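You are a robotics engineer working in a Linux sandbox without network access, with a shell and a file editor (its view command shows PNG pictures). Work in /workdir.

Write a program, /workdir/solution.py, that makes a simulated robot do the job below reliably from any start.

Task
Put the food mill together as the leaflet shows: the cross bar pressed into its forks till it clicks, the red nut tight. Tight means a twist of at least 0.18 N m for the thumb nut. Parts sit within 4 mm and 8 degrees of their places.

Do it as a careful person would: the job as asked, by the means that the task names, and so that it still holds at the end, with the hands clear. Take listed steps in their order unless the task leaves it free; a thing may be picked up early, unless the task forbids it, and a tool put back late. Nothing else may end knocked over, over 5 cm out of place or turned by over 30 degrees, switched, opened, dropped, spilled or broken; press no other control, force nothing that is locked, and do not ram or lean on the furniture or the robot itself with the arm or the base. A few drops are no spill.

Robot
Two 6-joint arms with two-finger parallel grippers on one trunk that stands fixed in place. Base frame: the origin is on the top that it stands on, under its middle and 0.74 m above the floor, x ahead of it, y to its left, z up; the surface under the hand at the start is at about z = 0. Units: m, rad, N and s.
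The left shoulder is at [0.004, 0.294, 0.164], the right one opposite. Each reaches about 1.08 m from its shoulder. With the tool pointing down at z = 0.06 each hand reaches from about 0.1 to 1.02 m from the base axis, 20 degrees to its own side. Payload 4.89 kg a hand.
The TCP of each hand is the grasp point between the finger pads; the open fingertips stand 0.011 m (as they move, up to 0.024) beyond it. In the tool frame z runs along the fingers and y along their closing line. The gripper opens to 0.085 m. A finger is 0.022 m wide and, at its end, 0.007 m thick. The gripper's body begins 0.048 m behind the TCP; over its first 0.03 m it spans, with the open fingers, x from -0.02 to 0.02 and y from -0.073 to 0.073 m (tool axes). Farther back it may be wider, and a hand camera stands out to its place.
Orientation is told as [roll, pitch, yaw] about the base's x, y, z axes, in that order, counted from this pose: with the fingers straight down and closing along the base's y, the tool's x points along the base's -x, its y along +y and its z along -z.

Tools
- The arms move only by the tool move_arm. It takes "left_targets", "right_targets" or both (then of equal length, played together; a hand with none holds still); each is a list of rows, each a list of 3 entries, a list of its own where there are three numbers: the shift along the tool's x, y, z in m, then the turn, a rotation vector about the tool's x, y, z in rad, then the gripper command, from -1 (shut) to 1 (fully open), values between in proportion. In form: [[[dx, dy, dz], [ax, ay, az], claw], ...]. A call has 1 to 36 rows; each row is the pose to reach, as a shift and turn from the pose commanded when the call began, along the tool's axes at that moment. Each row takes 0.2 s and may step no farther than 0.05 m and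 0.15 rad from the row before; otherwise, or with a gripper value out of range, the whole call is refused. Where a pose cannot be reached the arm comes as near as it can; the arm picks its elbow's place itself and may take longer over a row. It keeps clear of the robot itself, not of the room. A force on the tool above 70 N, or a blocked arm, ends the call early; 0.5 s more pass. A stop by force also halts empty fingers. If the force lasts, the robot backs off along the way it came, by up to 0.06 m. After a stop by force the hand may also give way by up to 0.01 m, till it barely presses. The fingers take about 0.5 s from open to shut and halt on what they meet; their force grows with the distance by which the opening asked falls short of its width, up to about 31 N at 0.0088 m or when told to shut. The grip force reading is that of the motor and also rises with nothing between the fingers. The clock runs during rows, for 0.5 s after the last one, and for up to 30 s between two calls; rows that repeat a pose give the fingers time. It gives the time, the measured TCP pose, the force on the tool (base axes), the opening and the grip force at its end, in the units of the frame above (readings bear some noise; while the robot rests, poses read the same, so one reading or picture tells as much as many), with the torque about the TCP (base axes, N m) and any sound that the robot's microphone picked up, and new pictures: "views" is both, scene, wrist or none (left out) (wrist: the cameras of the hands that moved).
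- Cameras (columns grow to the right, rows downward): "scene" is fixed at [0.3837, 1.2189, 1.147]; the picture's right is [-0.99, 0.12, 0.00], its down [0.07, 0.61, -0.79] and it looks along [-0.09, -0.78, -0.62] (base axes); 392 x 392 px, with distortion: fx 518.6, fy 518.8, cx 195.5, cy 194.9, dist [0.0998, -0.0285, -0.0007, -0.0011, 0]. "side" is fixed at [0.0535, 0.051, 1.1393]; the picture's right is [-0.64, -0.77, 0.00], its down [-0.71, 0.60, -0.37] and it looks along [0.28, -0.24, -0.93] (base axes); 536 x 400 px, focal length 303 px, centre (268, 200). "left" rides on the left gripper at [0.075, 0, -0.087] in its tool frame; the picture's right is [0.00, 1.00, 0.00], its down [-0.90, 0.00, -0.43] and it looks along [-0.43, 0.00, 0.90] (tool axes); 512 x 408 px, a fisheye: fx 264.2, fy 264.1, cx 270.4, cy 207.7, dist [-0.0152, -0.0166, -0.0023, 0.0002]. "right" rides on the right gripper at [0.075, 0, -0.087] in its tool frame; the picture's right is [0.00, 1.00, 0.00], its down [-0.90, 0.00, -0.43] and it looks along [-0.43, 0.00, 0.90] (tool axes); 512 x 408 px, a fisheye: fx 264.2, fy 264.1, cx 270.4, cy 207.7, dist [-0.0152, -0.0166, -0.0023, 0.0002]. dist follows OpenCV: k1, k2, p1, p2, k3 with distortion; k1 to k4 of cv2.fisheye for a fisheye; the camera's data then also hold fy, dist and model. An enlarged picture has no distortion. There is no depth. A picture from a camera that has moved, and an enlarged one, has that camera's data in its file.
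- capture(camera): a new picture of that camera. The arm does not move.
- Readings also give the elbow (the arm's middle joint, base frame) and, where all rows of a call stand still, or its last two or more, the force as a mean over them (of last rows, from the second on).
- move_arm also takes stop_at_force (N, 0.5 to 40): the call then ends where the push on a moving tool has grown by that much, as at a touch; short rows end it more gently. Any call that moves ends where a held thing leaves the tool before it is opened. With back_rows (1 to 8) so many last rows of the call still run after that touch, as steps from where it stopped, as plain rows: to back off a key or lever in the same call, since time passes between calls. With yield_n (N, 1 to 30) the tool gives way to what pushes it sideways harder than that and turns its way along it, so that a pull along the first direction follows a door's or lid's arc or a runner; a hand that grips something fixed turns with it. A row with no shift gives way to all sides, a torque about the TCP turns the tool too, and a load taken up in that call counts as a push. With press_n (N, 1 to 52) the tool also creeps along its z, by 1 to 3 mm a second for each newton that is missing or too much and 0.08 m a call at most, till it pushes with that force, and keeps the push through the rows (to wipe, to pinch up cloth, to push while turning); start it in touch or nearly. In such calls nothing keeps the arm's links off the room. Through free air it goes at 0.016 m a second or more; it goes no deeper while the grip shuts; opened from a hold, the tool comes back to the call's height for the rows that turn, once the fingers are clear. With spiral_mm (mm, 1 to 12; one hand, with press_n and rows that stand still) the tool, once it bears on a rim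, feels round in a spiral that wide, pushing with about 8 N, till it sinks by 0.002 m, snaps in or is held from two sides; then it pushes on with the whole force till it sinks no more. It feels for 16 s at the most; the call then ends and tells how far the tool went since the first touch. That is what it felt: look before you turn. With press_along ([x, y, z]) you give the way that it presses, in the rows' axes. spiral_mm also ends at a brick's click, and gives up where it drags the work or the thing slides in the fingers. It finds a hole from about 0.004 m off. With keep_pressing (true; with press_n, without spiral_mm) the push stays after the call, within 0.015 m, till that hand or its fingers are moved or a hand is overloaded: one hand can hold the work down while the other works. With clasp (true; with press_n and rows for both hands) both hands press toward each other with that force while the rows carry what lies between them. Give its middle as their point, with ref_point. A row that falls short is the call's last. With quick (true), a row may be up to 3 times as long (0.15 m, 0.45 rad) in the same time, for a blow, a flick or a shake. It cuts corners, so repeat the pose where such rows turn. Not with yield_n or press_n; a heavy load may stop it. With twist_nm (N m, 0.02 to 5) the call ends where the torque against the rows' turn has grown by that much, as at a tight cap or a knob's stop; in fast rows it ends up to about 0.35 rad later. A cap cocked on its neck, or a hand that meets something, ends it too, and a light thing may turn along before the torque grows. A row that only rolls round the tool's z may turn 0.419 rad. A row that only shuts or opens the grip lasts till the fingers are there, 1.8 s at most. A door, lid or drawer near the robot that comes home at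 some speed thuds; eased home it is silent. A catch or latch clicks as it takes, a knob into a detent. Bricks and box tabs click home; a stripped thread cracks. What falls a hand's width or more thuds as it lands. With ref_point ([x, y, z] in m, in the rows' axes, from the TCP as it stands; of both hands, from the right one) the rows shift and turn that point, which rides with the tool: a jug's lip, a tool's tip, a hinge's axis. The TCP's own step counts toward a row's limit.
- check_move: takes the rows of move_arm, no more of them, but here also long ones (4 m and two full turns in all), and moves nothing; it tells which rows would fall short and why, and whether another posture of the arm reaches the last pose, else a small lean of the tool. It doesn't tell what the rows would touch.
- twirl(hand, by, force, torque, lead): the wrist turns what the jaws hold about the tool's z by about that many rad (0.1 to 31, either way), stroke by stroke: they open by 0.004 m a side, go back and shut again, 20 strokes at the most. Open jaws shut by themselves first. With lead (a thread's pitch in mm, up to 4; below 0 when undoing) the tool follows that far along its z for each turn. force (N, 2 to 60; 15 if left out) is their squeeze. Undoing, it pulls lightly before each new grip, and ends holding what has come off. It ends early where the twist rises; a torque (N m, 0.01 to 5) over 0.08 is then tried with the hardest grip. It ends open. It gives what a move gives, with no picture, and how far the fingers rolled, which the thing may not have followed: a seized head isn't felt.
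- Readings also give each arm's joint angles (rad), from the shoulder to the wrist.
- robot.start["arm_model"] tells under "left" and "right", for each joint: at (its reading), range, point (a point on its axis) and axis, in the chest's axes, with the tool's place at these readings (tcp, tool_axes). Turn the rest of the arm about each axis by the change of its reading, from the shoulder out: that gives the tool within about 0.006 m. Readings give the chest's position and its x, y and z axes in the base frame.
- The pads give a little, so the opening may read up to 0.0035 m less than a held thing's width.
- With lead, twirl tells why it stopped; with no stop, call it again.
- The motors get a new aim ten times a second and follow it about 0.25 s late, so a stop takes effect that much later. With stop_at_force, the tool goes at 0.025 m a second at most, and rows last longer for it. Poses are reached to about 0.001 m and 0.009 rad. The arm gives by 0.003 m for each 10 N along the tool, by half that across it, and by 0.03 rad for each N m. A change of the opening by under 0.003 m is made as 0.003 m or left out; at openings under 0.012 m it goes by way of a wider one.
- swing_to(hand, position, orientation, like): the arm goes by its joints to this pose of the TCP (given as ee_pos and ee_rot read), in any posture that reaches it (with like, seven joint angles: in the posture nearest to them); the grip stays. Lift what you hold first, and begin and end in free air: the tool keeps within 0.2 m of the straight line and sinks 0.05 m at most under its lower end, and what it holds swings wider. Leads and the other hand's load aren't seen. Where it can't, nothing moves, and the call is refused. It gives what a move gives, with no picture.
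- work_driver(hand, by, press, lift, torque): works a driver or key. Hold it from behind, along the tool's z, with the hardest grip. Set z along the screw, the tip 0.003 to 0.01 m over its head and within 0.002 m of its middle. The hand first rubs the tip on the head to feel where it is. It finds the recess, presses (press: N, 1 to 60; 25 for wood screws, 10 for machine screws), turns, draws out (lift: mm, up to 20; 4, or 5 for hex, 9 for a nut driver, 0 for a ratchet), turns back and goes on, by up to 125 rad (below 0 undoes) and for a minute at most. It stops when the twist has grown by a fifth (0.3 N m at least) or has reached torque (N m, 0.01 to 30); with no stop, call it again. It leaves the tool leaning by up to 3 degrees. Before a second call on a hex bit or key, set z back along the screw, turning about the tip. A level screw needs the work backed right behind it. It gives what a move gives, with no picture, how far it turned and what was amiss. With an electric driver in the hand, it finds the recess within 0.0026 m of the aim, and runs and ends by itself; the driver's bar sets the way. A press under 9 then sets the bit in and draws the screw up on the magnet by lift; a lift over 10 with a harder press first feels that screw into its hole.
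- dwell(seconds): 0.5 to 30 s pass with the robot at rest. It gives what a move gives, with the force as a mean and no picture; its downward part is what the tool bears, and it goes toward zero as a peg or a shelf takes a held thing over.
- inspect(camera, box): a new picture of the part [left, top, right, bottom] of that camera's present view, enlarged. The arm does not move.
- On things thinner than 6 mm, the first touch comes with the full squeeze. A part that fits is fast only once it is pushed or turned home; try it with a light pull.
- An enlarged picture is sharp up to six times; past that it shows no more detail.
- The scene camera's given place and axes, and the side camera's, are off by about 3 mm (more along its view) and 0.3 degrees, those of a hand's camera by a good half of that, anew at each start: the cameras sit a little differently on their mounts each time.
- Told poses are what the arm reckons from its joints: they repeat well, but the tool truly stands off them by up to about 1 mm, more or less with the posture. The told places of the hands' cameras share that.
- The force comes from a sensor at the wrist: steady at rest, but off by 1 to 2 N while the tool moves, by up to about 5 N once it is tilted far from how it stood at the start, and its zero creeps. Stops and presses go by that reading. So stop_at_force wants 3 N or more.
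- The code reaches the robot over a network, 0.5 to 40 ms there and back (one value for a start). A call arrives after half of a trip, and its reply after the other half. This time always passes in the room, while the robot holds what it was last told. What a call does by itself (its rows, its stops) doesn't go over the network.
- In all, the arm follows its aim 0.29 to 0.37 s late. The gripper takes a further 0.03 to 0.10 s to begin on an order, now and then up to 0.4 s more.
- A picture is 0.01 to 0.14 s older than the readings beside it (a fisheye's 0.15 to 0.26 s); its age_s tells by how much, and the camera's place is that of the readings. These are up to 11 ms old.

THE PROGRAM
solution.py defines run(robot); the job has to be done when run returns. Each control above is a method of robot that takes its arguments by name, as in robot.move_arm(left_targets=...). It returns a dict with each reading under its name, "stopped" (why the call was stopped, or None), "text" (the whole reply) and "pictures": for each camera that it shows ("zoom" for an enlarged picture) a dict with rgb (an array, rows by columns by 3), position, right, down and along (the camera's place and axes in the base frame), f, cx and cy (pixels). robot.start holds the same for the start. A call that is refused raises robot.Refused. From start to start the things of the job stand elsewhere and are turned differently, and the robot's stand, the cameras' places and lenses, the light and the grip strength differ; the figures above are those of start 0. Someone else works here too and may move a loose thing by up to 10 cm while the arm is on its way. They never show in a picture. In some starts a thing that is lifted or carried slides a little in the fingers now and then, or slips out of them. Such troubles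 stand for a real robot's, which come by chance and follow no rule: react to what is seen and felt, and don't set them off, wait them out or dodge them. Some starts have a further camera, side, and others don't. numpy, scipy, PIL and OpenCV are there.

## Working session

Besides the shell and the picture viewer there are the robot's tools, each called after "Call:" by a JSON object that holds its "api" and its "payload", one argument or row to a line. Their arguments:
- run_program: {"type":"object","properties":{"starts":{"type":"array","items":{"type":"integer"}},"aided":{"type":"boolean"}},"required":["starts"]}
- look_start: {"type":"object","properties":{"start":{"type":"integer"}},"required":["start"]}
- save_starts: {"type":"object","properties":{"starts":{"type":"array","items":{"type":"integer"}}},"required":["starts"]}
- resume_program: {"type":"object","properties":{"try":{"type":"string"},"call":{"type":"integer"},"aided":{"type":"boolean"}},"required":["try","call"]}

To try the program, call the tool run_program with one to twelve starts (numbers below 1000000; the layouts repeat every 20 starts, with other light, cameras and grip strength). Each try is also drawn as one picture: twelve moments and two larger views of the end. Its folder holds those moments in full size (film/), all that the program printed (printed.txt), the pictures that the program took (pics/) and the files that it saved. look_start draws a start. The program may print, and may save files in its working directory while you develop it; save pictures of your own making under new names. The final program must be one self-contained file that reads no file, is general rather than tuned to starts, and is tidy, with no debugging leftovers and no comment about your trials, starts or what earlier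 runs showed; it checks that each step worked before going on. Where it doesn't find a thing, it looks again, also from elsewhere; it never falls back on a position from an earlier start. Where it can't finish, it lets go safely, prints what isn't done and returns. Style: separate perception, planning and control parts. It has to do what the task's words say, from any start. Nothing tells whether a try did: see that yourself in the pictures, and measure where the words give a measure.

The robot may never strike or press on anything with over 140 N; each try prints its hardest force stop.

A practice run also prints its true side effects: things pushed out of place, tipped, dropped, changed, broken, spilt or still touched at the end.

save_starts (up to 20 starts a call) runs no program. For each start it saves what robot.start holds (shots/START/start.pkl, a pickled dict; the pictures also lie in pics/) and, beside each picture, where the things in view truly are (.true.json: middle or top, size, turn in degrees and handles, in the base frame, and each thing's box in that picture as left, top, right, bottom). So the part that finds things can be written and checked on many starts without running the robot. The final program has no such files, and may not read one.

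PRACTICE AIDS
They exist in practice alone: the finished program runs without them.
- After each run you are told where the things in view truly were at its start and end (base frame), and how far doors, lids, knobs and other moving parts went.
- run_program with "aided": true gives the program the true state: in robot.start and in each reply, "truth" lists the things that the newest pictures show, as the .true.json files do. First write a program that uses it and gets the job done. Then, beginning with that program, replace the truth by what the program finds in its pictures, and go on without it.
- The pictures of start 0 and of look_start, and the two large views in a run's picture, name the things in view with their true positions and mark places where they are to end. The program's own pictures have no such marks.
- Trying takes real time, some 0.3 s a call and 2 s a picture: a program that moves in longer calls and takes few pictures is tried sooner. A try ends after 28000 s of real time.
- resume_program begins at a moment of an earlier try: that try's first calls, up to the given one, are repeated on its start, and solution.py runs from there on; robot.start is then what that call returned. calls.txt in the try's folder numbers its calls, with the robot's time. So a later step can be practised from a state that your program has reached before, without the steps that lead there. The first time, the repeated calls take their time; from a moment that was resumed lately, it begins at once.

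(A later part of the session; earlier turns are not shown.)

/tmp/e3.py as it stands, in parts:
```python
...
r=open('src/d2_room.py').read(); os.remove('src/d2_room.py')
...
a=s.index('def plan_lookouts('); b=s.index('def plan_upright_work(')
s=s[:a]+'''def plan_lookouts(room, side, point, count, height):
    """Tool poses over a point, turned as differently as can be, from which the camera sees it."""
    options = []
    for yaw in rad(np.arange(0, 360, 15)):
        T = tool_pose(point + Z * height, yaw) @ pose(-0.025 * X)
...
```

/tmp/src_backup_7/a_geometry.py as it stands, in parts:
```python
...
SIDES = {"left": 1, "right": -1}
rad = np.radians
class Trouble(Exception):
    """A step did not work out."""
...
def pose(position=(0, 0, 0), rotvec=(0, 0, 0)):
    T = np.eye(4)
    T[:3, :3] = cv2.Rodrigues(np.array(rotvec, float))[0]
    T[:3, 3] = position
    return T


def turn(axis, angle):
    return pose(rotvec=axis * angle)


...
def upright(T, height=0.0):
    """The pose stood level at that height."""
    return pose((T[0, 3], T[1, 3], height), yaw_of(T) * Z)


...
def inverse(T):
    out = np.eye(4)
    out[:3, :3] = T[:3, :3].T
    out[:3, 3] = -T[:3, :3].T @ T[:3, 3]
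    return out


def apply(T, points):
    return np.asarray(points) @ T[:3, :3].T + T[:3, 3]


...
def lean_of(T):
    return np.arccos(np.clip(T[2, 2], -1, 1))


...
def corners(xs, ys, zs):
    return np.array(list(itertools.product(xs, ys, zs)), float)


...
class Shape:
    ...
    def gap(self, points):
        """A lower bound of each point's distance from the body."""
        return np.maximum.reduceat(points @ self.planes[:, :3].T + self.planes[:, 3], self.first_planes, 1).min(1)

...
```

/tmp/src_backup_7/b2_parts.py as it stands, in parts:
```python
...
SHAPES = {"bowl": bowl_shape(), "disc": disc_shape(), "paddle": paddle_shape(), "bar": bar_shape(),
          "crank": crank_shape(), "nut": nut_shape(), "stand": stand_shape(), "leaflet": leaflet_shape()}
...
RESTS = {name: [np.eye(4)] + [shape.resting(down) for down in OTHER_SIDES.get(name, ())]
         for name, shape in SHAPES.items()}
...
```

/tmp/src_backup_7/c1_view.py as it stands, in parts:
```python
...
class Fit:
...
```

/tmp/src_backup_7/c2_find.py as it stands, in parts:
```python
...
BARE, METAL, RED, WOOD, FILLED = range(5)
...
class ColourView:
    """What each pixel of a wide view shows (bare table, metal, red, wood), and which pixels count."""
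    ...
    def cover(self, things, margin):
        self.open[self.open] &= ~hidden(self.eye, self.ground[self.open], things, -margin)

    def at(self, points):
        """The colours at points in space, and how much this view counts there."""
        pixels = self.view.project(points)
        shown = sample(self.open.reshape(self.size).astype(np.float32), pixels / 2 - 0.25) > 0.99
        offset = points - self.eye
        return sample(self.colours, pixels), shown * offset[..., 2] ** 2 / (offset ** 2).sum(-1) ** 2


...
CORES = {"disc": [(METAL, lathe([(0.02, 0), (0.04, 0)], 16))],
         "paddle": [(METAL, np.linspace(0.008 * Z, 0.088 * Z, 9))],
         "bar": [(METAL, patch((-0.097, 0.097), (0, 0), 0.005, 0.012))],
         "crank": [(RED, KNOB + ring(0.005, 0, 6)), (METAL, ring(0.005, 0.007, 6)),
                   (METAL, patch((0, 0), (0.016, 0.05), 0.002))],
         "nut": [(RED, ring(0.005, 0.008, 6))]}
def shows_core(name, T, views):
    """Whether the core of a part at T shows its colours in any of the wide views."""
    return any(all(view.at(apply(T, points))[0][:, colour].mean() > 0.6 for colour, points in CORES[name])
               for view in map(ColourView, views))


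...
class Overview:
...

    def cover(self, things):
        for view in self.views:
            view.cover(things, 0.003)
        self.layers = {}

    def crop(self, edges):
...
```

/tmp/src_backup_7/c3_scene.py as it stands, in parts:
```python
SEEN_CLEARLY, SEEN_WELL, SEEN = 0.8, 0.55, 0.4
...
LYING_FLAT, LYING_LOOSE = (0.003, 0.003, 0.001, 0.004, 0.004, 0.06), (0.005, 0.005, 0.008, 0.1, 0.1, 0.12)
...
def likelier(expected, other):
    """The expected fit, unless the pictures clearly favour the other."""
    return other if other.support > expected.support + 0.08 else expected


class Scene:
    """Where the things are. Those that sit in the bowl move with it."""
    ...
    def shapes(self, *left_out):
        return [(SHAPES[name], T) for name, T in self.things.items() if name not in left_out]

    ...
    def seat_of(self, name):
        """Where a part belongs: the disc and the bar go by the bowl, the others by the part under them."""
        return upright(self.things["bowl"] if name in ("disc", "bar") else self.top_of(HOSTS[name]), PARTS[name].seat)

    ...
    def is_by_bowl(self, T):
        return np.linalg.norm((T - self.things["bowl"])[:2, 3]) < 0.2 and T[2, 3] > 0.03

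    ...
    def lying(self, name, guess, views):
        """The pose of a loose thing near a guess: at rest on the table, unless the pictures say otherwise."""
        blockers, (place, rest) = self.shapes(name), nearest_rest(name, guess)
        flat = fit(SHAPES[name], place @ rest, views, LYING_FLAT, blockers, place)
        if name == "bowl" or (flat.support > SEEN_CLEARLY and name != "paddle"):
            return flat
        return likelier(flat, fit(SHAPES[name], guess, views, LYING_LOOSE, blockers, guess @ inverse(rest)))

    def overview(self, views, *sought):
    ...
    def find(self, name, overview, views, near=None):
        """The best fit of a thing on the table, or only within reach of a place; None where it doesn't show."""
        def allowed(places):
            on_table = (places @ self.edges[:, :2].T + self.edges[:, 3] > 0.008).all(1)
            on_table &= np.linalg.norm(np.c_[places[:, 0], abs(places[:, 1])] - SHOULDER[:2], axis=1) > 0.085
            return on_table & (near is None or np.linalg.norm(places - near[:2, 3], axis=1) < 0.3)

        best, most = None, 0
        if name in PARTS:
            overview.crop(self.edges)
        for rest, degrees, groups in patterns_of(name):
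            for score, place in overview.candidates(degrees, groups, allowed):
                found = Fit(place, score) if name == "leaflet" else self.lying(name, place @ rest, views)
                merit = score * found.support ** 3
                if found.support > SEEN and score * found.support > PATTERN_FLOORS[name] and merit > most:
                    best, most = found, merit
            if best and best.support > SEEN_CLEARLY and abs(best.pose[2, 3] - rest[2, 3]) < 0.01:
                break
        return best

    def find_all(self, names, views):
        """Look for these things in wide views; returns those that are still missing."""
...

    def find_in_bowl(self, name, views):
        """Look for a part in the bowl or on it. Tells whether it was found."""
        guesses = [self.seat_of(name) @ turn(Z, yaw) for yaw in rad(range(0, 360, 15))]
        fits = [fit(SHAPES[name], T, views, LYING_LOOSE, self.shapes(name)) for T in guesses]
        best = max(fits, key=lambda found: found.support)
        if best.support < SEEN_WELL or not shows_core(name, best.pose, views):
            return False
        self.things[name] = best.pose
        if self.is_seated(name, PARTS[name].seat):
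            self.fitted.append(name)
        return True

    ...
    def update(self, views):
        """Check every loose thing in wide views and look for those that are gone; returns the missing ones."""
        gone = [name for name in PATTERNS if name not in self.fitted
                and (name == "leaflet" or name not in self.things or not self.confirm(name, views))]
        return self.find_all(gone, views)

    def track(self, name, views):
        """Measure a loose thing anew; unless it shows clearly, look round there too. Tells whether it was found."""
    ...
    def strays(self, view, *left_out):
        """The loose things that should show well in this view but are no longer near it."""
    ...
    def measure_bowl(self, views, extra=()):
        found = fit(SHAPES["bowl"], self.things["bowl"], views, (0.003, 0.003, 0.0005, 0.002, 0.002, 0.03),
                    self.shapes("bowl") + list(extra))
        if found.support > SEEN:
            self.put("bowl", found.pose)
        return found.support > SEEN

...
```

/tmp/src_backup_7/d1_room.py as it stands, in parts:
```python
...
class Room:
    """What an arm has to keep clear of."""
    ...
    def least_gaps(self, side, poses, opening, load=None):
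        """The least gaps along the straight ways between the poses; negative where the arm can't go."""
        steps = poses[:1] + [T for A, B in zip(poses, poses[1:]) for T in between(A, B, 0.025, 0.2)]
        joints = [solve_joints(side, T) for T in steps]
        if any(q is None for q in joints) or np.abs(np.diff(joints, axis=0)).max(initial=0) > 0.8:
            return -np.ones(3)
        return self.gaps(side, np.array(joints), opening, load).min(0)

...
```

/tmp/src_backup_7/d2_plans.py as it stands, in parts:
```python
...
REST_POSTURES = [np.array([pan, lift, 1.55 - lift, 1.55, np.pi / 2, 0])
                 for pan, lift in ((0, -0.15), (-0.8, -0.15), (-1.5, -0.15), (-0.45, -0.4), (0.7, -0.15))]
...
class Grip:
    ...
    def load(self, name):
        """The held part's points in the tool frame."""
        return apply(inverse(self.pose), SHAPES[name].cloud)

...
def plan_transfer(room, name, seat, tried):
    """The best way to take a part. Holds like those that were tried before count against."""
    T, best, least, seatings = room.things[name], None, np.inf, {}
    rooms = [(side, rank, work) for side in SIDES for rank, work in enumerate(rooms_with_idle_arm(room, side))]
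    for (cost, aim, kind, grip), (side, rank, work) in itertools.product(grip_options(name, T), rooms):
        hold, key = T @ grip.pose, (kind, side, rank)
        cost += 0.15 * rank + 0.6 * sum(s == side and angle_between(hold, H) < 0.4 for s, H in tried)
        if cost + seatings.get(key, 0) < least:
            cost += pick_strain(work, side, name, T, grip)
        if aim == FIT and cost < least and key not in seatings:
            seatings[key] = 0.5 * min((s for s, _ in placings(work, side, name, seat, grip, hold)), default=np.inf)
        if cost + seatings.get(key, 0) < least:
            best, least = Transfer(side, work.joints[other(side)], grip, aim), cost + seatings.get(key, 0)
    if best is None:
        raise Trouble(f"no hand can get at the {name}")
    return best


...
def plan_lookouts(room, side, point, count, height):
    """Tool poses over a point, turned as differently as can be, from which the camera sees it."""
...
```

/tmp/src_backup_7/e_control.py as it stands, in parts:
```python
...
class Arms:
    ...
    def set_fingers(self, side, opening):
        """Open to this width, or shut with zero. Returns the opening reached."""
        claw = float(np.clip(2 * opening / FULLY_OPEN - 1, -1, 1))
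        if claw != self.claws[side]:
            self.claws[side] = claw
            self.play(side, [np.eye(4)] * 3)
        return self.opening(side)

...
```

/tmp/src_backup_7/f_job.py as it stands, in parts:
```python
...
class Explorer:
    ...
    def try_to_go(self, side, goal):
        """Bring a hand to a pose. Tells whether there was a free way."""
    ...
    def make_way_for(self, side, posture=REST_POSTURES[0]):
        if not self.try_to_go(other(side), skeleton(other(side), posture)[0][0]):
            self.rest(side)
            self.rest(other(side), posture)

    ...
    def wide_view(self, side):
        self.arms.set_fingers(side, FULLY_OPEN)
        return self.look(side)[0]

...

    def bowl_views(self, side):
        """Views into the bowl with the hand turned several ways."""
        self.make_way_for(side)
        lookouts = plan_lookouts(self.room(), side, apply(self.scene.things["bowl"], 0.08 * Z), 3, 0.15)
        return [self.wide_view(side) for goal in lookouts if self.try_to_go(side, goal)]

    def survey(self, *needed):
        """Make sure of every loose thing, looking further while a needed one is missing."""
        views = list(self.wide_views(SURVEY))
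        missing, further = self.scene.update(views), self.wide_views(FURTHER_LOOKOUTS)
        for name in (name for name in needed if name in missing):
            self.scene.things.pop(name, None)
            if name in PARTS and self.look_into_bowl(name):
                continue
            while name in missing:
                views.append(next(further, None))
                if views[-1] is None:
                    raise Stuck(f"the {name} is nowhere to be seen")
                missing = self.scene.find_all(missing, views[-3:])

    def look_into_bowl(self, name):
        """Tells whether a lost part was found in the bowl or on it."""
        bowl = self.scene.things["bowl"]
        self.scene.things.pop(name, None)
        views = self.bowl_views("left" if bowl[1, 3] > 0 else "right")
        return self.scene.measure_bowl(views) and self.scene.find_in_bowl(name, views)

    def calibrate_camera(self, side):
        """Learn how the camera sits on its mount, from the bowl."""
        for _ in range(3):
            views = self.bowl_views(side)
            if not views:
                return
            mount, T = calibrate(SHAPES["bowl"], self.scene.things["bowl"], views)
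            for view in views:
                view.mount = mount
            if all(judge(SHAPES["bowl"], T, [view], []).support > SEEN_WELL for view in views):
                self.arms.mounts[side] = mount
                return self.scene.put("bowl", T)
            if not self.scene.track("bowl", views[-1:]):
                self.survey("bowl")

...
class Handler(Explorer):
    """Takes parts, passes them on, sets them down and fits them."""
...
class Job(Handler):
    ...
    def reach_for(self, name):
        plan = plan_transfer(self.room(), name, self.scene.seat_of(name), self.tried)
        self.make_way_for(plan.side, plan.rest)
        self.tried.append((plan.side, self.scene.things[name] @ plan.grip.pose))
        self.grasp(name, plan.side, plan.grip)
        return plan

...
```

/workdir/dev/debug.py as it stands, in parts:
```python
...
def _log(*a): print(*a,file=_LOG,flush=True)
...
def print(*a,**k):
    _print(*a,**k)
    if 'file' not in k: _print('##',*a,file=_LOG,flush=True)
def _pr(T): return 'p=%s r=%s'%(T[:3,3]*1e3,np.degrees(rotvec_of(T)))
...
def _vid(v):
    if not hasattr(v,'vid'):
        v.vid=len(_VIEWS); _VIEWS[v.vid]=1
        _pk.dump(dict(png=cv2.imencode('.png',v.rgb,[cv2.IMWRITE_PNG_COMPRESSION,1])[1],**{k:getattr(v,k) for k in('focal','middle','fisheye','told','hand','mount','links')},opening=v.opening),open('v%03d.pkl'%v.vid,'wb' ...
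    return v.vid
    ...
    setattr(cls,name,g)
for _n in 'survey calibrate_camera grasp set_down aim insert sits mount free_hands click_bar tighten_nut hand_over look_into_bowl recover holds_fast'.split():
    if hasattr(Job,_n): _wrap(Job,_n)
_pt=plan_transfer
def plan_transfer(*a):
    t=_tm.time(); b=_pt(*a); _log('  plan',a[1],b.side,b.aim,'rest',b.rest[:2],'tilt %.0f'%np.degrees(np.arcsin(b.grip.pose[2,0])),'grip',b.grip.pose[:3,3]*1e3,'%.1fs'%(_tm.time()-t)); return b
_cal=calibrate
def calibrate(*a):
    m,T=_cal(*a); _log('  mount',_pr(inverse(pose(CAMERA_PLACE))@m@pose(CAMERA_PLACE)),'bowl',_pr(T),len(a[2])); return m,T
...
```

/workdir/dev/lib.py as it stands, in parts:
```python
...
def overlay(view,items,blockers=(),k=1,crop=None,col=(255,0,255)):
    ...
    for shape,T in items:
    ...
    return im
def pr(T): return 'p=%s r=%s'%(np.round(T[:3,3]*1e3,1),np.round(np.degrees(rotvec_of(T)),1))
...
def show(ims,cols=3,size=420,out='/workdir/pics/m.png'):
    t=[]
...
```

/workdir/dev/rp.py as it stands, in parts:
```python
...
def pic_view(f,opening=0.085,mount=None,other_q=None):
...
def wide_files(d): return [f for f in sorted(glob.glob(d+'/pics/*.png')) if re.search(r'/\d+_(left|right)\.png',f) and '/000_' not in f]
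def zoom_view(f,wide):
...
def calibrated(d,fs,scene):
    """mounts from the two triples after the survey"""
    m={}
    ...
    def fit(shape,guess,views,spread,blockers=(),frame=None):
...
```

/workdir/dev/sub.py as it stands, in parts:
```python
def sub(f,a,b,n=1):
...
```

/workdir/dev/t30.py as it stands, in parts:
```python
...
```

```bash
cd /workdir && cat > dev/t31.py <<'EOF'
exec(open('/workdir/dev/rp.py').read())
d='runs/043_start99'; fs=wide_files(d); vs=[pic_view(f) for f in fs[:6]]
s=Scene(); print(s.update(vs)); m=calibrated(d,fs,s)
def dump(): print({n:pr(T) for n,T in s.things.items()})
def V(names): return [pic_view(f'{d}/pics/{n}.png',mount=m[n.split('_')[1]]) for n in names.split()]
def plan():
    room=Room(dict(s.things),s.walls,{k:REST_POSTURES[0] for k in SIDES},{k:0.085 for k in SIDES})
    try: b=plan_transfer(room,'disc',s.seat_of('disc'),[]); print('PLAN',b.side,b.aim)
    except Trouble as t: print(t)
dump(); plan()
def close(a,b):
    w=pic_view(f'{d}/pics/{a}.png',0.024,m[a.split('_')[1]]); z=zoom_view(f'{d}/pics/{b}_zoom.png',w)
    print(s.track('disc',[w,z]), s.strays(w,'disc')); dump()
close('055_left','056'); close('060_left','061')
s.things.pop('disc')
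print(s.update(V('075_left 077_left 080_left 083_right 086_right 088_right'))); dump(); plan()
close('092_right','093'); close('096_right','097'); plan()
print(s.update(V('101_left 103_left 105_left 110_right 112_right 115_right'))); dump(); plan()
print(s.walls)
EOF
OMP_NUM_THREADS=1 python dev/t31.py;  sed -n 40,100p runs/043_start99/calls.txt | awk '{printf "%s:%s:%s ", $1,$2,substr($4,1,4)}'
```

```text
[]
{'bowl': 'p=[ 396.1 -121.8   -0.2] r=[ 0.  -0.  -4.6]', 'leaflet': 'p=[ 672.3 -102.8    0. ] r=[  0.   0. -88.]', 'stand': 'p=[ 482.7 -344.4   -0.3] r=[ 0.  -0.   5.3]', 'crank': 'p=[226.5 -86.1  -0.8] r=[-0.  -0.  80.4]', 'bar': 'p=[307.  217.1  -1.1] r=[ -0.   -0.  101.6]', 'disc': 'p=[ 325.8 -413.7   -2. ] r=[-0.   0.   0.1]', 'paddle': 'p=[ 553.8 -394.6    0.5] r=[  0.1   0.  103.4]', 'nut': 'p=[ 491.4 -521.6   -0.1] r=[-0.  -0.  -0.2]'}
PLAN left fit
True []
{'bowl': 'p=[ 396.1 -121.8   -0.2] r=[ 0.  -0.  -4.6]', 'leaflet': 'p=[ 672.3 -102.8    0. ] r=[  0.   0. -88.]', 'stand': 'p=[ 482.7 -344.4   -0.3] r=[ 0.  -0.   5.3]', 'crank': 'p=[226.5 -86.1  -0.8] r=[-0.  -0.  80.4]', 'bar': 'p=[307.  217.1  -1.1] r=[ -0.   -0.  101.6]', 'disc': 'p=[ 327.7 -411.7   -0.5] r=[ 0.1 -0.1 -0.9]', 'paddle': 'p=[ 553.8 -394.6    0.5] r=[  0.1   0.  103.4]', 'nut': 'p=[ 491.4 -521.6   -0.1] r=[-0.  -0.  -0.2]'}
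True []
{'bowl': 'p=[ 396.1 -121.8   -0.2] r=[ 0.  -0.  -4.6]', 'leaflet': 'p=[ 672.3 -102.8    0. ] r=[  0.   0. -88.]', 'stand': 'p=[ 482.7 -344.4   -0.3] r=[ 0.  -0.   5.3]', 'crank': 'p=[226.5 -86.1  -0.8] r=[-0.  -0.  80.4]', 'bar': 'p=[307.  217.1  -1.1] r=[ -0.   -0.  101.6]', 'disc': 'p=[ 327.5 -411.8   -0.7] r=[ 0.1 -0.1 -0.9]', 'paddle': 'p=[ 553.8 -394.6    0.5] r=[  0.1   0.  103.4]', 'nut': 'p=[ 491.4 -521.6   -0.1] r=[-0.  -0.  -0.2]'}
[]
{'bowl': 'p=[ 396.2 -122.4   -0.7] r=[-0.1 -0.  -4.3]', 'leaflet': 'p=[ 669.3 -105.8    0. ] r=[  0.   0. -88.]', 'stand': 'p=[ 483.1 -342.7   -0.8] r=[ 0.  -0.1  5.1]', 'crank': 'p=[227.3 -85.8  -1.3] r=[-0.  -0.  80.5]', 'bar': 'p=[307.5 217.6  -0.1] r=[  0.    0.  101.7]', 'paddle': 'p=[ 551.1 -394.5    0.2] r=[ 10.3   6.8 103.3]', 'nut': 'p=[ 491.5 -520.9   -0.5] r=[-0.  -0.  -0.1]', 'disc': 'p=[ 340.6 -376.8   -1. ] r=[ 0. -0.  0.]'}
PLAN right fit
True []
{'bowl': 'p=[ 396.2 -122.4   -0.7] r=[-0.1 -0.  -4.3]', 'leaflet': 'p=[ 669.3 -105.8    0. ] r=[  0.   0. -88.]', 'stand': 'p=[ 483.1 -342.7   -0.8] r=[ 0.  -0.1  5.1]', 'crank': 'p=[227.3 -85.8  -1.3] r=[-0.  -0.  80.5]', 'bar': 'p=[307.5 217.6  -0.1] r=[  0.    0.  101.7]', 'paddle': 'p=[ 551.1 -394.5    0.2] r=[ 10.3   6.8 103.3]', 'nut': 'p=[ 491.5 -520.9   -0.5] r=[-0.  -0.  -0.1]', 'disc': 'p=[ 341.5 -376.1   -0.1] r=[-0.  -0.2 -1.1]'}
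True []
{'bowl': 'p=[ 396.2 -122.4   -0.7] r=[-0.1 -0.  -4.3]', 'leaflet': 'p=[ 669.3 -105.8    0. ] r=[  0.   0. -88.]', 'stand': 'p=[ 483.1 -342.7   -0.8] r=[ 0.  -0.1  5.1]', 'crank': 'p=[227.3 -85.8  -1.3] r=[-0.  -0.  80.5]', 'bar': 'p=[307.5 217.6  -0.1] r=[  0.    0.  101.7]', 'paddle': 'p=[ 551.1 -394.5    0.2] r=[ 10.3   6.8 103.3]', 'nut': 'p=[ 491.5 -520.9   -0.5] r=[-0.  -0.  -0.1]', 'disc': 'p=[ 356.7 -308.     0. ] r=[-0.1 -0.  -0.5]'}
PLAN left fit
[]
{'bowl': 'p=[ 396.1 -122.3   -0.7] r=[-0.  -0.  -4.2]', 'leaflet': 'p=[ 669.3 -102.8    0. ] r=[  0.   0. -88.]', 'stand': 'p=[ 483.2 -342.5   -1.2] r=[ 0.  -0.   4.6]', 'crank': 'p=[227.3 -85.9  -1.2] r=[-0.  -0.  80.4]', 'bar': 'p=[307.6 217.3   0.2] r=[  0.    0.  101.7]', 'paddle': 'p=[ 551.4 -394.4   -0.6] r=[ 10.4   6.9 103.4]', 'nut': 'p=[ 491.8 -520.8   -0.5] r=[-0.  -0.  -0.3]', 'disc': 'p=[ 356.5 -308.2   -0.3] r=[ 0.  -0.  -0.1]'}
PLAN left fit
[[-1.    -0.     0.     0.834]
 [ 0.     1.     0.     0.832]]
40:125.5:move 41:125.5:capt 42:125.5:insp 43:127.5:move 44:130.8:move 45:130.8:capt 46:130.9:insp 47:132.8:move 48:135.6:move 49:137.2:move 50:138.4:move 51:142.2:move 52:148.0:move 53:153.0:move 54:158.1:move 55:159.3:move 56:160.9:move 57:160.9:capt 58:165.0:move 59:165.0:capt 60:169.1:move 61:169.1:capt 62:171.4:move 63:174.2:move 64:174.2:capt 65:178.3:move 66:178.3:capt 67:182.4:move 68:182.4:capt 69:202.2:move 70:205.2:move 71:205.3:capt 72:205.3:insp 73:207.0:move 74:210.4:move 75:210.4:capt 76:210.4:insp 77:218.7:move 78:221.6:move 79:221.6:capt 80:225.7:move 81:225.7:capt 82:229.8:move 83:229.8:capt 84:232.0:move 85:234.9:move 86:236.5:move 87:236.5:capt 88:240.6:move 89:240.6:capt 90:244.7:move 91:244.7:capt 92:260.7:move 93:263.6:move 94:263.6:capt 95:267.7:move 96:267.7:capt 97:271.8:move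 98:271.8:capt 99:274.1:move 100:276.9:move 
```

```bash
cd /workdir && cat dev/xlib.py; echo ------; cat dev/x_pin3.py; echo ------; cat dev/x_odd2.py; echo -----; cat dev/t16.py; cat dev/sub.py; ls runs | tr '\n' ' '; df -h /workdir | tail -1
```

```text
def restored(robot,state):
    job=Job(robot); s=_pk.loads(state); sc=job.scene
    sc.things,sc.fitted,sc.edges,sc.walls=s['things'],s['fitted'],s['edges'],s['walls']; job.arms.mounts=s['mounts']
    job.ready=True; job.clicked='bar' in sc.fitted
    for side in SIDES: job.arms.claws[side]=min(1.0,2*job.arms.opening(side)/FULLY_OPEN-1)
    return job
def show_truth(job,name):
    r=job.arms.robot.capture(camera='scene')
    for t in r.get('truth',[]):
        if name in t['name']: _log('TRUTH',t)
def lay(job,name,rest):
    """put the part down in another rest"""
    T=job.scene.things[name]; room=job.room(); best=None
    opts=[(slant_of(rest@g.pose)+slant_of(T@g.pose),g) for p in PARTS[name].pinches for tilt in rad(MOVING_TILTS) for yaw in rad(p.yaws) for g in [grip_at(p,yaw,tilt).cleared(rest).cleared(T)] if g.suits(rest) and g.suits(T) and distance(g.pose,grip_at(p,yaw,tilt).pose)<0.011]
    for c,g in sorted(opts,key=lambda o:o[0]):
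        for side in SIDES:
            work=rooms_with_idle_arm(room,side)[0]
            if pick_strain(work,side,name,T,g)<1.5:
                job.make_way_for(side,work.joints[other(side)]); job.grasp(name,side,g); job.lift(); r=job.room()
                for cost,Q in free_spots(r,side,name,rise(g.lack(rest))@rest):
                    if pick_strain(r,side,name,Q,g)<0.5 and job.try_to_go(side,rise(0.03)@Q@g.pose):
                        job.arms.feel_to(side,rise(0.002)@Q@g.pose,0.01,4); job.let_go(side,g.wide+0.01); return
                raise Exception('no spot')
    raise Exception('no grip')
def until(job,last):
    steps=job.open_steps
    job.open_steps=lambda:[s for s in steps() if s[0] in [x[0] for x in steps()][:1]] if any(s[0]==last for s in steps()) else []
    try: job.work()
    except Stuck as e: print('STUCK',e)
------

def run(robot):
    job=restored(robot,STATE)
    job.scene.things['disc']=pose((0.269,0.208,0.027),np.pi*X)
    H=tool_pose((0.269-0.045,0.208,0.027+tip_reach(0)),rad(90))
    job.arms.set_fingers('right',0); job.go('right',rise(0.03)@H); job.arms.feel_to('right',rise(-0.014)@H,0.03,4); job.draw_back('right')
    job.scene.things.pop('disc')
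    until(job,'fit the disc')
    job.finish()
------

def run(robot):
    job=restored(robot,STATE)
    for name in ('paddle','crank'): job.scene.things.pop(name)
    until(job,'fit the crank')
    job.finish()
-----
# the finder on all first surveys of the whole tries, against the truth of the same layout
exec(open('/workdir/dev/lib.py').read())
TR={int(d.split('start')[1])%20:survey_truth(d) for d in DIRS}
for d in sys.argv[1:]:
    n=len(next(iter(run_fits(d).values()))['views'])
    vs=[run_view(d,k) for k in range(n)]
    for v in vs: v.links=list(v.links)+FLANGES
    t=time.time(); s=Scene(); miss=s.find_all(list(PATTERNS),vs); tr=TR[int(d.split('start')[1])%20]
    print(d[-7:],'%.0fs'%(time.time()-t),'miss',miss,{n:int(distance(T,tr[n])*1e3) for n,T in s.things.items() if n in tr and distance(T,tr[n])>0.008})
def sub(f,a,b,n=1):
    f='/workdir/src/'+f if not f.startswith('/') else f
    s=open(f).read(); assert s.count(a)>=1,(f,a); open(f,'w').write(s.replace(a,b) if n==0 else s.replace(a,b,n))
002_start0 003_start0 004_start0 005_start1 006_start1 007_start1 008_start1 009_start1 010_start1 011_start1 012_start1 013_start1 014_start1 015_start20 015_start21 015_start22 015_start23 016_start24 016_start25 016_start26 016_start27 016_start28 016_start29 016_start30 016_start31 016_start32 016_start33 017_start34 017_start35 017_start36 017_start37 017_start38 017_start39 017_start40 017_start41 017_start42 017_start43 018_start4 019_start4 020_start1 021_start1 022_start1 023_start44 023_start46 023_start48 023_start50 024_start45 024_start47 024_start49 024_start51 024_start52 024_start53 024_start54 024_start55 024_start56 024_start57 024_start58 024_start59 025_start52 026_start52 027_start51 028_start52 029_start67 029_start75 030_start60 030_start61 030_start62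 030_start63 030_start64 030_start65 030_start66 030_start68 030_start69 030_start70 030_start71 030_start72 031_start66 032_start66 033_start66 034_start66 035_start73 035_start74 035_start76 035_start77 035_start78 035_start79 035_start80 035_start81 035_start82 035_start83 035_start84 035_start92 036_start85 036_start86 036_start87 036_start88 036_start89 036_start90 036_start91 036_start93 036_start94 036_start95 036_start96 036_start97 037_start89 038_start89 039_start89 040_start89 041_start89 042_start89 043_start100 043_start101 043_start102 043_start103 043_start104 043_start105 043_start106 043_start107 043_start108 043_start109 043_start98 043_start99 /dev/vda        252G  5.7G   76G   8% /
```

```bash
cd /workdir && for d in runs/03[3-6]_start*; do grep -H -B3 "slipped out" $d/log.txt 2>/dev/null | grep "left the tool" | cut -c1-150; done | head -60
```

```text
runs/035_start73/log.txt-c51 t144 move l n22  p=[ 282.9 -296.5  137.1] F=[-0.2 -0.2 -0.9] open=0.0 heard: thud | stopped in row 11 (left hand): the he
runs/035_start74/log.txt-c141 t322 move l n18  p=[482.5 215.4 102. ] F=[ 0.6  0.5 -0.5] open=0.0 stopped in row 5 (left hand): the held thing left the
runs/035_start77/log.txt-c106 t242 move r n22  p=[293.8  92.3 131.5] F=[-0.7  0.5  0.8] open=0.0 stopped in row 7 (right hand): the held thing left th
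runs/035_start77/log.txt-c172 t377 move l n18  p=[ 242.3 -120.7  173.2] F=[-0.5 -0.5 -0.1] open=0.0 heard: thud | stopped in row 9 (left hand): the he
runs/035_start78/log.txt-c93 t217 move r n22  p=[111.6 240.5 178.2] F=[-0.3  0.6 -0.9] open=0.0 head pan, tilt: [0.112, 1.201] | stopped in row 6 (rig
runs/035_start78/log.txt-c233 t533 move r n20  p=[ 468.5 -258.1  103.6] F=[ 0.  -0.2 -0.3] open=0.0 head pan, tilt: [0.112, 1.201] | stopped in row 5 
runs/036_start85/log.txt-c77 t190 move r n19  p=[ 499.  -179.   203.3] F=[0.4 0.4 0.2] open=0.0 stopped in row 8 (right hand): the held thing left the
runs/036_start85/log.txt-c185 t416 move l n18  p=[449.4 303.7 125. ] F=[-0.4 -0.3 -0.8] open=0.0 stopped in row 6 (left hand): the held thing left the
runs/036_start87/log.txt-c128 t278 move l n19  p=[496.7 281.4  91.4] F=[ 0.1  0.4 -0.2] open=0.0 stopped in row 4 (left hand): the held thing left the
runs/036_start89/log.txt-c41 t122 move r n22  p=[377.6 130.8 272.9] F=[ 0.   1.1 -0.1] open=0.0 heard: thud | stopped in row 20 (right hand): the held
runs/036_start89/log.txt-c170 t424 move r n3  p=[113.8 155.4  52.8] F=[ 0.4  0.7 -0.4] open=0.0 stopped in row 3 (right hand): the held thing left the
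runs/036_start90/log.txt-c97 t236 move r n3  p=[261.7 198.9  51.4] F=[-0.6  0.2 -0.7] open=0.0 stopped in row 3 (right hand): the held thing left the 
runs/036_start93/log.txt-c51 t140 move l n22  p=[ 283.  -298.   131.5] F=[ 0.3  0.3 -0.5] open=0.0 stopped in row 10 (left hand): the held thing left 
runs/036_start93/log.txt-c149 t359 move r n18  p=[262.8 112.8 157.3] F=[ 0.2 -0.2  0. ] open=0.0 stopped in row 6 (right hand): the held thing left th
runs/036_start94/log.txt-c50 t139 move l n3  p=[ 239.9 -311.1   55.6] F=[ 0.4 -0.4 -0.5] open=0.0 stopped in row 3 (left hand): the held thing left th
runs/036_start94/log.txt-c126 t300 move r n3  p=[ 69.1 253.3  53.5] F=[ 0.1 -0.2 -0.2] open=0.0 stopped in row 3 (right hand): the held thing left the
runs/036_start94/log.txt-c159 t389 move r n17  p=[ 38.9 202.5 110.4] F=[ 0.1 -0.9 -0.6] open=0.0 stopped in row 5 (right hand): the held thing left th
runs/036_start97/log.txt-c85 t207 move r n16  p=[ 582.4 -411.4  176.9] F=[ 0.8 -0.6  0.1] open=0.0 stopped in row 6 (right hand): the held thing left 
runs/036_start97/log.txt-c198 t446 move r n22  p=[ 517.9 -396.1  144.3] F=[ 2.  -1.  -0.7] open=0.0 stopped in row 11 (right hand): the held thing lef
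runs/036_start97/log.txt-c308 t962 move r n22  p=[ 482.9 -606.7   68.7] F=[ 1.2  0.4 -1.5] open=0.0 stopped in row 12 (right hand): the held thing lef
runs/036_start97/log.txt-c458 t1447 move r n22  p=[ 507.9 -416.6  123.3] F=[ 1.  -0.8 -0.3] open=0.0 stopped in row 10 (right hand): the held thing le
```

```bash
cd /workdir && cat > dev/t33.py <<'EOF'
exec(open('/workdir/dev/rp.py').read())
d='runs/043_start98'
s=Scene(); s.things,s.edges,s.walls,m=pickle.load(open('/tmp/s98.pkl','rb')); s.fitted=['disc','paddle']
def V(names): return [pic_view(f'{d}/pics/{n}.png',mount=m[n.split('_')[1]]) for n in names.split()]
vs=V('231_left 233_left 236_left'); s.measure_bowl(vs)
name='bar'; shape=SHAPES[name]; bl=s.shapes(name); B=s.things['bowl']
sp=eval(sys.argv[1]); t=time.time(); res=[]
for yaw in rad(range(0,360,15)):
    g=upright(B,0.1)@turn(Z,yaw)@pose((0,0.04,0))
    f=fit(shape,g,vs,sp,bl); f2=fit(shape,f.pose,vs,LYING_LOOSE,bl); res.append((f2.support,f.support,f2.pose))
res.sort(key=lambda r:-r[0])
print(sp,'%.0fs'%(time.time()-t))
for a,b,T in res[:6]: print('%.2f %.2f'%(a,b),pr(T),'lean %.0f'%np.degrees(lean_of(T)))
show([overlay(v,[(shape,res[0][2])],bl) for v in vs],3,460,out=sys.argv[2])
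EOF
(OMP_NUM_THREADS=1 python dev/t33.py "(0.025,0.02,0.015,0.2,0.2,0.12)" pics/m.png > /tmp/a.txt 2>&1 &  OMP_NUM_THREADS=1 python dev/t33.py "(0.02,0.015,0.01,0.1,0.15,0.1)" pics/m2.png > /tmp/b.txt 2>&1; wait); cat /tmp/a.txt /tmp/b.txt
```

```text
(0.025, 0.02, 0.015, 0.2, 0.2, 0.12) 32s
0.92 0.79 p=[239.7  70.4 101.4] r=[-1.3 25.6 60. ] lean 25
0.92 0.24 p=[239.8  70.2 101.5] r=[-2.6 24.8 60.4] lean 24
0.92 0.66 p=[239.7  70.4 101.4] r=[-1.2 25.7 60. ] lean 25
0.92 0.91 p=[239.7  70.3 101.5] r=[-1.3 25.6 60. ] lean 24
0.51 0.48 p=[261.4  63.4  96.9] r=[ -20.4  -16.6 -114.5] lean 22
0.43 0.35 p=[256.4 115.1  63. ] r=[ 21.2 -14.1  52.9] lean 25
(0.02, 0.015, 0.01, 0.1, 0.15, 0.1) 33s
0.92 0.76 p=[239.7  70.4 101.4] r=[-1.5 25.5 60.1] lean 24
0.92 0.23 p=[239.8  70.2 101.5] r=[-2.6 24.8 60.4] lean 24
0.77 0.77 p=[250.3  91.4  92.3] r=[-1.2 25.5 60.1] lean 24
0.74 0.69 p=[255.  100.7  88.3] r=[-1.2 25.5 60.1] lean 24
0.45 0.37 p=[259.6 112.   78. ] r=[16.3 -5.2 55.6] lean 16
0.27 0.14 p=[232.2  13.1 120. ] r=[ -3.4  -2.5 153.2] lean 3
```

View /workdir/pics/m.png

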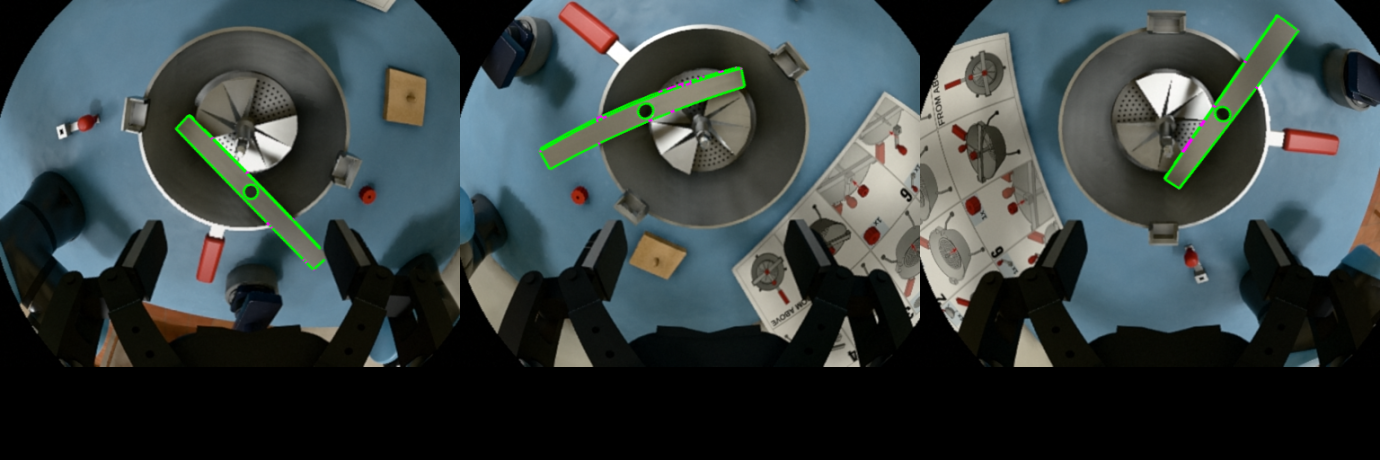

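```bash
cd /workdir && cat > /tmp/e.py <<'EOF'
exec(open('/workdir/dev/sub.py').read())
# 1. nothing lies in the table
sub('c3_scene.py','''        return likelier(flat, fit(SHAPES[name], guess, views, LYING_LOOSE, blockers, guess @ inverse(rest)))
''','''        loose = fit(SHAPES[name], guess, views, LYING_LOOSE, blockers, guess @ inverse(rest))
        sunk_in_table = apply(loose.pose, SHAPES[name].points)[:, 2].min() < -0.007
        return flat if sunk_in_table else likelier(flat, loose)
''')
# 2. leaflet
sub('c2_find.py','''    def cover(self, things):
        for view in self.views:
            view.cover(things, 0.003)
''','''    def cover(self, things):
        """Leave out what known things hide; the leaflet's place is known only roughly."""
        for view, (shape, T) in itertools.product(self.views, things):
            view.cover([(shape, T)], 0.015 if shape is SHAPES["leaflet"] else 0.003)
''')
# 4. in the bowl
sub('c3_scene.py','''    def find_in_bowl(self, name, views):
        """Look for a part in the bowl or on it. Tells whether it was found."""
        guesses = [self.seat_of(name) @ turn(Z, yaw) for yaw in rad(range(0, 360, 15))]
        fits = [fit(SHAPES[name], T, views, LYING_LOOSE, self.shapes(name)) for T in guesses]
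        best = max(fits, key=lambda found: found.support)
        if best.support < SEEN_WELL or not shows_core(name, best.pose, views):
            return False
''','''    def guesses_in_bowl(self, name, views):
        """Yield rough poses of a part: on its seat, then lying anyhow in the bowl, by its red if it has any."""
        yield from (self.seat_of(name) @ turn(Z, yaw) for yaw in rad(range(0, 360, 15)))
        (colour, core), blockers, random = CORES[name][0], self.shapes(name), np.random.default_rng(0)
        middle, scatter = apply(self.things["bowl"], 0.09 * Z), np.array([0.03, 0.03, 0.01])
        if colour == RED:
            spots = middle + corners(*[np.arange(-size, size, 0.007) for size in (0.11, 0.11)], np.arange(-0.04, 0.08, 0.005))
            spots = spots[np.min([shape.gap(apply(inverse(T), spots)) for shape, T in blockers], 0) > 0.004]
            redness = sum(ColourView(view).at(spots)[0][:, RED] for view in views)
            middle, scatter = np.median(spots[redness >= 0.95 * redness.max()], 0), np.full(3, 0.003)
        rests = [rest for rest in RESTS[name] if lean_of(rest) < 3]
        for rest in itertools.islice(itertools.cycle(rests), 60):
            place = pose(random.normal(middle, scatter), random.normal(0, (0.3, 0.3, 0))) @ turn(Z, random.uniform(0, 7))
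            guess = place @ pose(-apply(rest, core.mean(0))) @ rest
            yield fit(SHAPES[name], guess, views, np.r_[0.7 * scatter + 0.003, 0.2, 0.2, 0.15], blockers, place).pose

    def find_in_bowl(self, name, views):
        """Look for a part in the bowl or on it. Tells whether it was found."""
        best = Fit(None, SEEN_WELL)
        for guess in self.guesses_in_bowl(name, views):
            found = fit(SHAPES[name], guess, views, LYING_LOOSE, self.shapes(name))
            if found.support > best.support and shows_core(name, found.pose, views):
                best = found
            if best.support > 0.87:
                break
        if best.pose is None:
            return False
''')
# 3. fresh look
sub('d2_plans.py','''"""The best way to take a part. Holds like those that were tried before count against."""''',
 '''"""The best way to take a part, or None. Holds like those that were tried before count against."""''')
sub('d2_plans.py','''    if best is None:
        raise Trouble(f"no hand can get at the {name}")
    return best
''','''    return best
''')
sub('f_job.py','''    def bowl_views(self, side):
        """Views into the bowl with the hand turned several ways."""
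        self.make_way_for(side)
        lookouts = plan_lookouts(self.room(), side, apply(self.scene.things["bowl"], 0.08 * Z), 3, 0.15)
        return [self.wide_view(side) for goal in lookouts if self.try_to_go(side, goal)]
''','''    def views_over(self, T, side=None):
        """Views down on a thing at T, with this hand or the nearer one turned several ways."""
        side = side or ("left" if T[1, 3] > 0 else "right")
        self.make_way_for(side)
        lookouts = plan_lookouts(self.room(), side, T[:3, 3] + 0.08 * Z, 3, 0.15)
        return [self.wide_view(side) for goal in lookouts if self.try_to_go(side, goal)]

    def find_afresh(self, name):
        """Forget how a part on the table lay, and look for it from close by."""
        views = self.views_over(self.scene.things[name])
        if views and self.scene.find_all([name], views):
            del self.scene.things[name]
''')
sub('f_job.py','''        bowl = self.scene.things["bowl"]
        self.scene.things.pop(name, None)
        views = self.bowl_views("left" if bowl[1, 3] > 0 else "right")
''','''        self.scene.things.pop(name, None)
        views = self.views_over(self.scene.things["bowl"])
''')
sub('f_job.py','''views = self.bowl_views(side)''','''views = self.views_over(self.scene.things["bowl"], side)''')
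sub('f_job.py','''        self.make_way_for(plan.side, plan.rest)
''','''        if plan is None:
            if not self.scene.is_by_bowl(self.scene.things[name]):
                self.find_afresh(name)
            raise Trouble(f"no hand can get at the {name}")
        self.make_way_for(plan.side, plan.rest)
''')
sub('/workdir/dev/debug.py','''b=_pt(*a); _log(''','''b=_pt(*a)
    if b is None: _log('  plan NONE',a[1],_pr(a[0].things[a[1]])); _pk.dump(a[0].__dict__,open('noplan%d.pkl'%_CALLS[0],'wb')); return b
    _log(''')
sub('/workdir/dev/debug.py','''recover holds_fast''','''recover holds_fast find_afresh''')
EOF
python /tmp/e.py && cat >> dev/debug.py <<'EOF'
_fib=Scene.find_in_bowl
_BN=[0]
def _fb(self,name,views):
    _BN[0]+=1; t=_tm.time(); _pk.dump(dict(name=name,things=self.things,fitted=self.fitted,edges=self.edges,walls=self.walls,views=[_vid(v) for v in views],mounts=[v.mount for v in views]),open('inbowl%d.pkl'%_BN[0],'wb'))
    r=_fib(self,name,views); _log('  INBOWL%d'%_BN[0],name,r,_pr(self.things[name]) if r else '','lean %.0f'%np.degrees(lean_of(self.things[name])) if r else '','%.0fs'%(_tm.time()-t)); return r
Scene.find_in_bowl=_fb
EOF
cat > dev/x_drop.py <<'EOF'

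# practice harness: let parts fall into the bowl
_insert=Handler.insert
def _ins(self):
    side,name,grip=self.held
    if not hasattr(self,'rng'):
        self.rng=np.random.default_rng(SEED+int(abs(self.arms.robot.start['left_ee_pos'][0]*1e4+self.arms.robot.start['left_ee_pos'][1]*1e5)))
        self.todrop=[n for n,p in CHANCE.items() if self.rng.random()<p]; _log('TODROP',self.todrop)
    if name in self.todrop:
        self.todrop.remove(name); B=self.scene.things['bowl']
        for _ in range(60):
            a=self.rng.uniform(0,7); r=self.rng.uniform(*RADIUS[name])
            low={'disc':0.135,'paddle':0.135,'bar':0.168,'crank':0.168,'nut':0.172}[name]
            T=pose(B[:3,3]+(r*np.cos(a),r*np.sin(a),low+self.rng.uniform(0.005,0.025)),self.rng.uniform(0,7)*Z); H=T@grip.pose
            if (self.room().least_gaps(side,[H],grip.wide,grip.load(name))>(0.005,0.004,0)).all() and self.try_to_go(side,H):
                _log('DROP',name,'r %.0f'%(r*1e3)); self.arms.set_fingers(side,0.05)
                raise Trouble(f'HARNESS dropped the {name}')
    return _insert(self)
Handler.insert=_ins
SEED=1
CHANCE={'disc':0.5,'paddle':0.5,'bar':0.7,'crank':0.6,'nut':0.8}
RADIUS={'disc':(0.02,0.07),'paddle':(0.015,0.07),'bar':(0.01,0.07),'crank':(0.02,0.07),'nut':(0.025,0.08)}
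MOST_TRIES=6
EOF
cat > dev/t34.py <<'EOF'
exec(open('/workdir/dev/rp.py').read())
d='runs/043_start98'
def V(names): return [pic_view(f'{d}/pics/{n}.png',mount=m[n.split('_')[1]]) for n in names.split()]
s=Scene(); s.things,s.edges,s.walls,m=pickle.load(open('/tmp/s98.pkl','rb')); s.fitted=['disc','paddle']
vs=V('239_left 241_left 243_left 247_right 249_right 251_right'); print('missing',s.update(vs))
vs=V('231_left 233_left 236_left'); s.measure_bowl(vs); t=time.time()
print(s.find_in_bowl('bar',vs),pr(s.things['bar']),time.time()-t)
room=Room(dict(s.things),s.walls,{k:REST_POSTURES[0] for k in SIDES},{k:0.085 for k in SIDES})
b=plan_transfer(room,'bar',s.seat_of('bar'),[]); print(b and (b.side,b.aim,pr(b.grip.pose)))
EOF
(OMP_NUM_THREADS=1 python dev/t34.py > /tmp/a.txt 2>&1 &  OMP_NUM_THREADS=1 python dev/t30.py runs/043_start105 > /tmp/b.txt 2>&1; wait); cat /tmp/a.txt; tail -10 /tmp/b.txt
```

```text
missing ['bar']
True p=[239.7  70.4 101.5] r=[ -29.4   -1.5 -116.9] 16.53416109085083
('right', 'fit', 'p=[ 3.3 -0.  28.1] r=[-179.     0.    18.8]')
[]
bowl p=[332.9  97.5  -0.3] r=[   0.     0.  -124.3] lean 0
leaflet p=[676.6  14.1   0. ] r=[ -0.  -0. -92.] lean 0
stand p=[ 433.7 -201.4    2.1] r=[-0. -0.  0.] lean 0
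crank p=[443.4 402.5  -0.2] r=[ -0.    0.  153.8] lean 0
bar p=[101.8  51.    0. ] r=[ 0.   0.  85.1] lean 0
disc p=[ 200.9 -226.2    1.6] r=[ 0.   0.  -0.1] lean 0
paddle p=[ 423.7 -339.1   -0.3] r=[-0.   0.1  4.5] lean 0
nut p=[ 321.1 -200.5   -0.1] r=[ 0.  -0.  -0.1] lean 0
fit
```

```bash
cd /workdir && cat src/[a-f]*.py dev/debug.py dev/x_drop.py > solution.py && python -m py_compile solution.py
```

```text
(no output)
```

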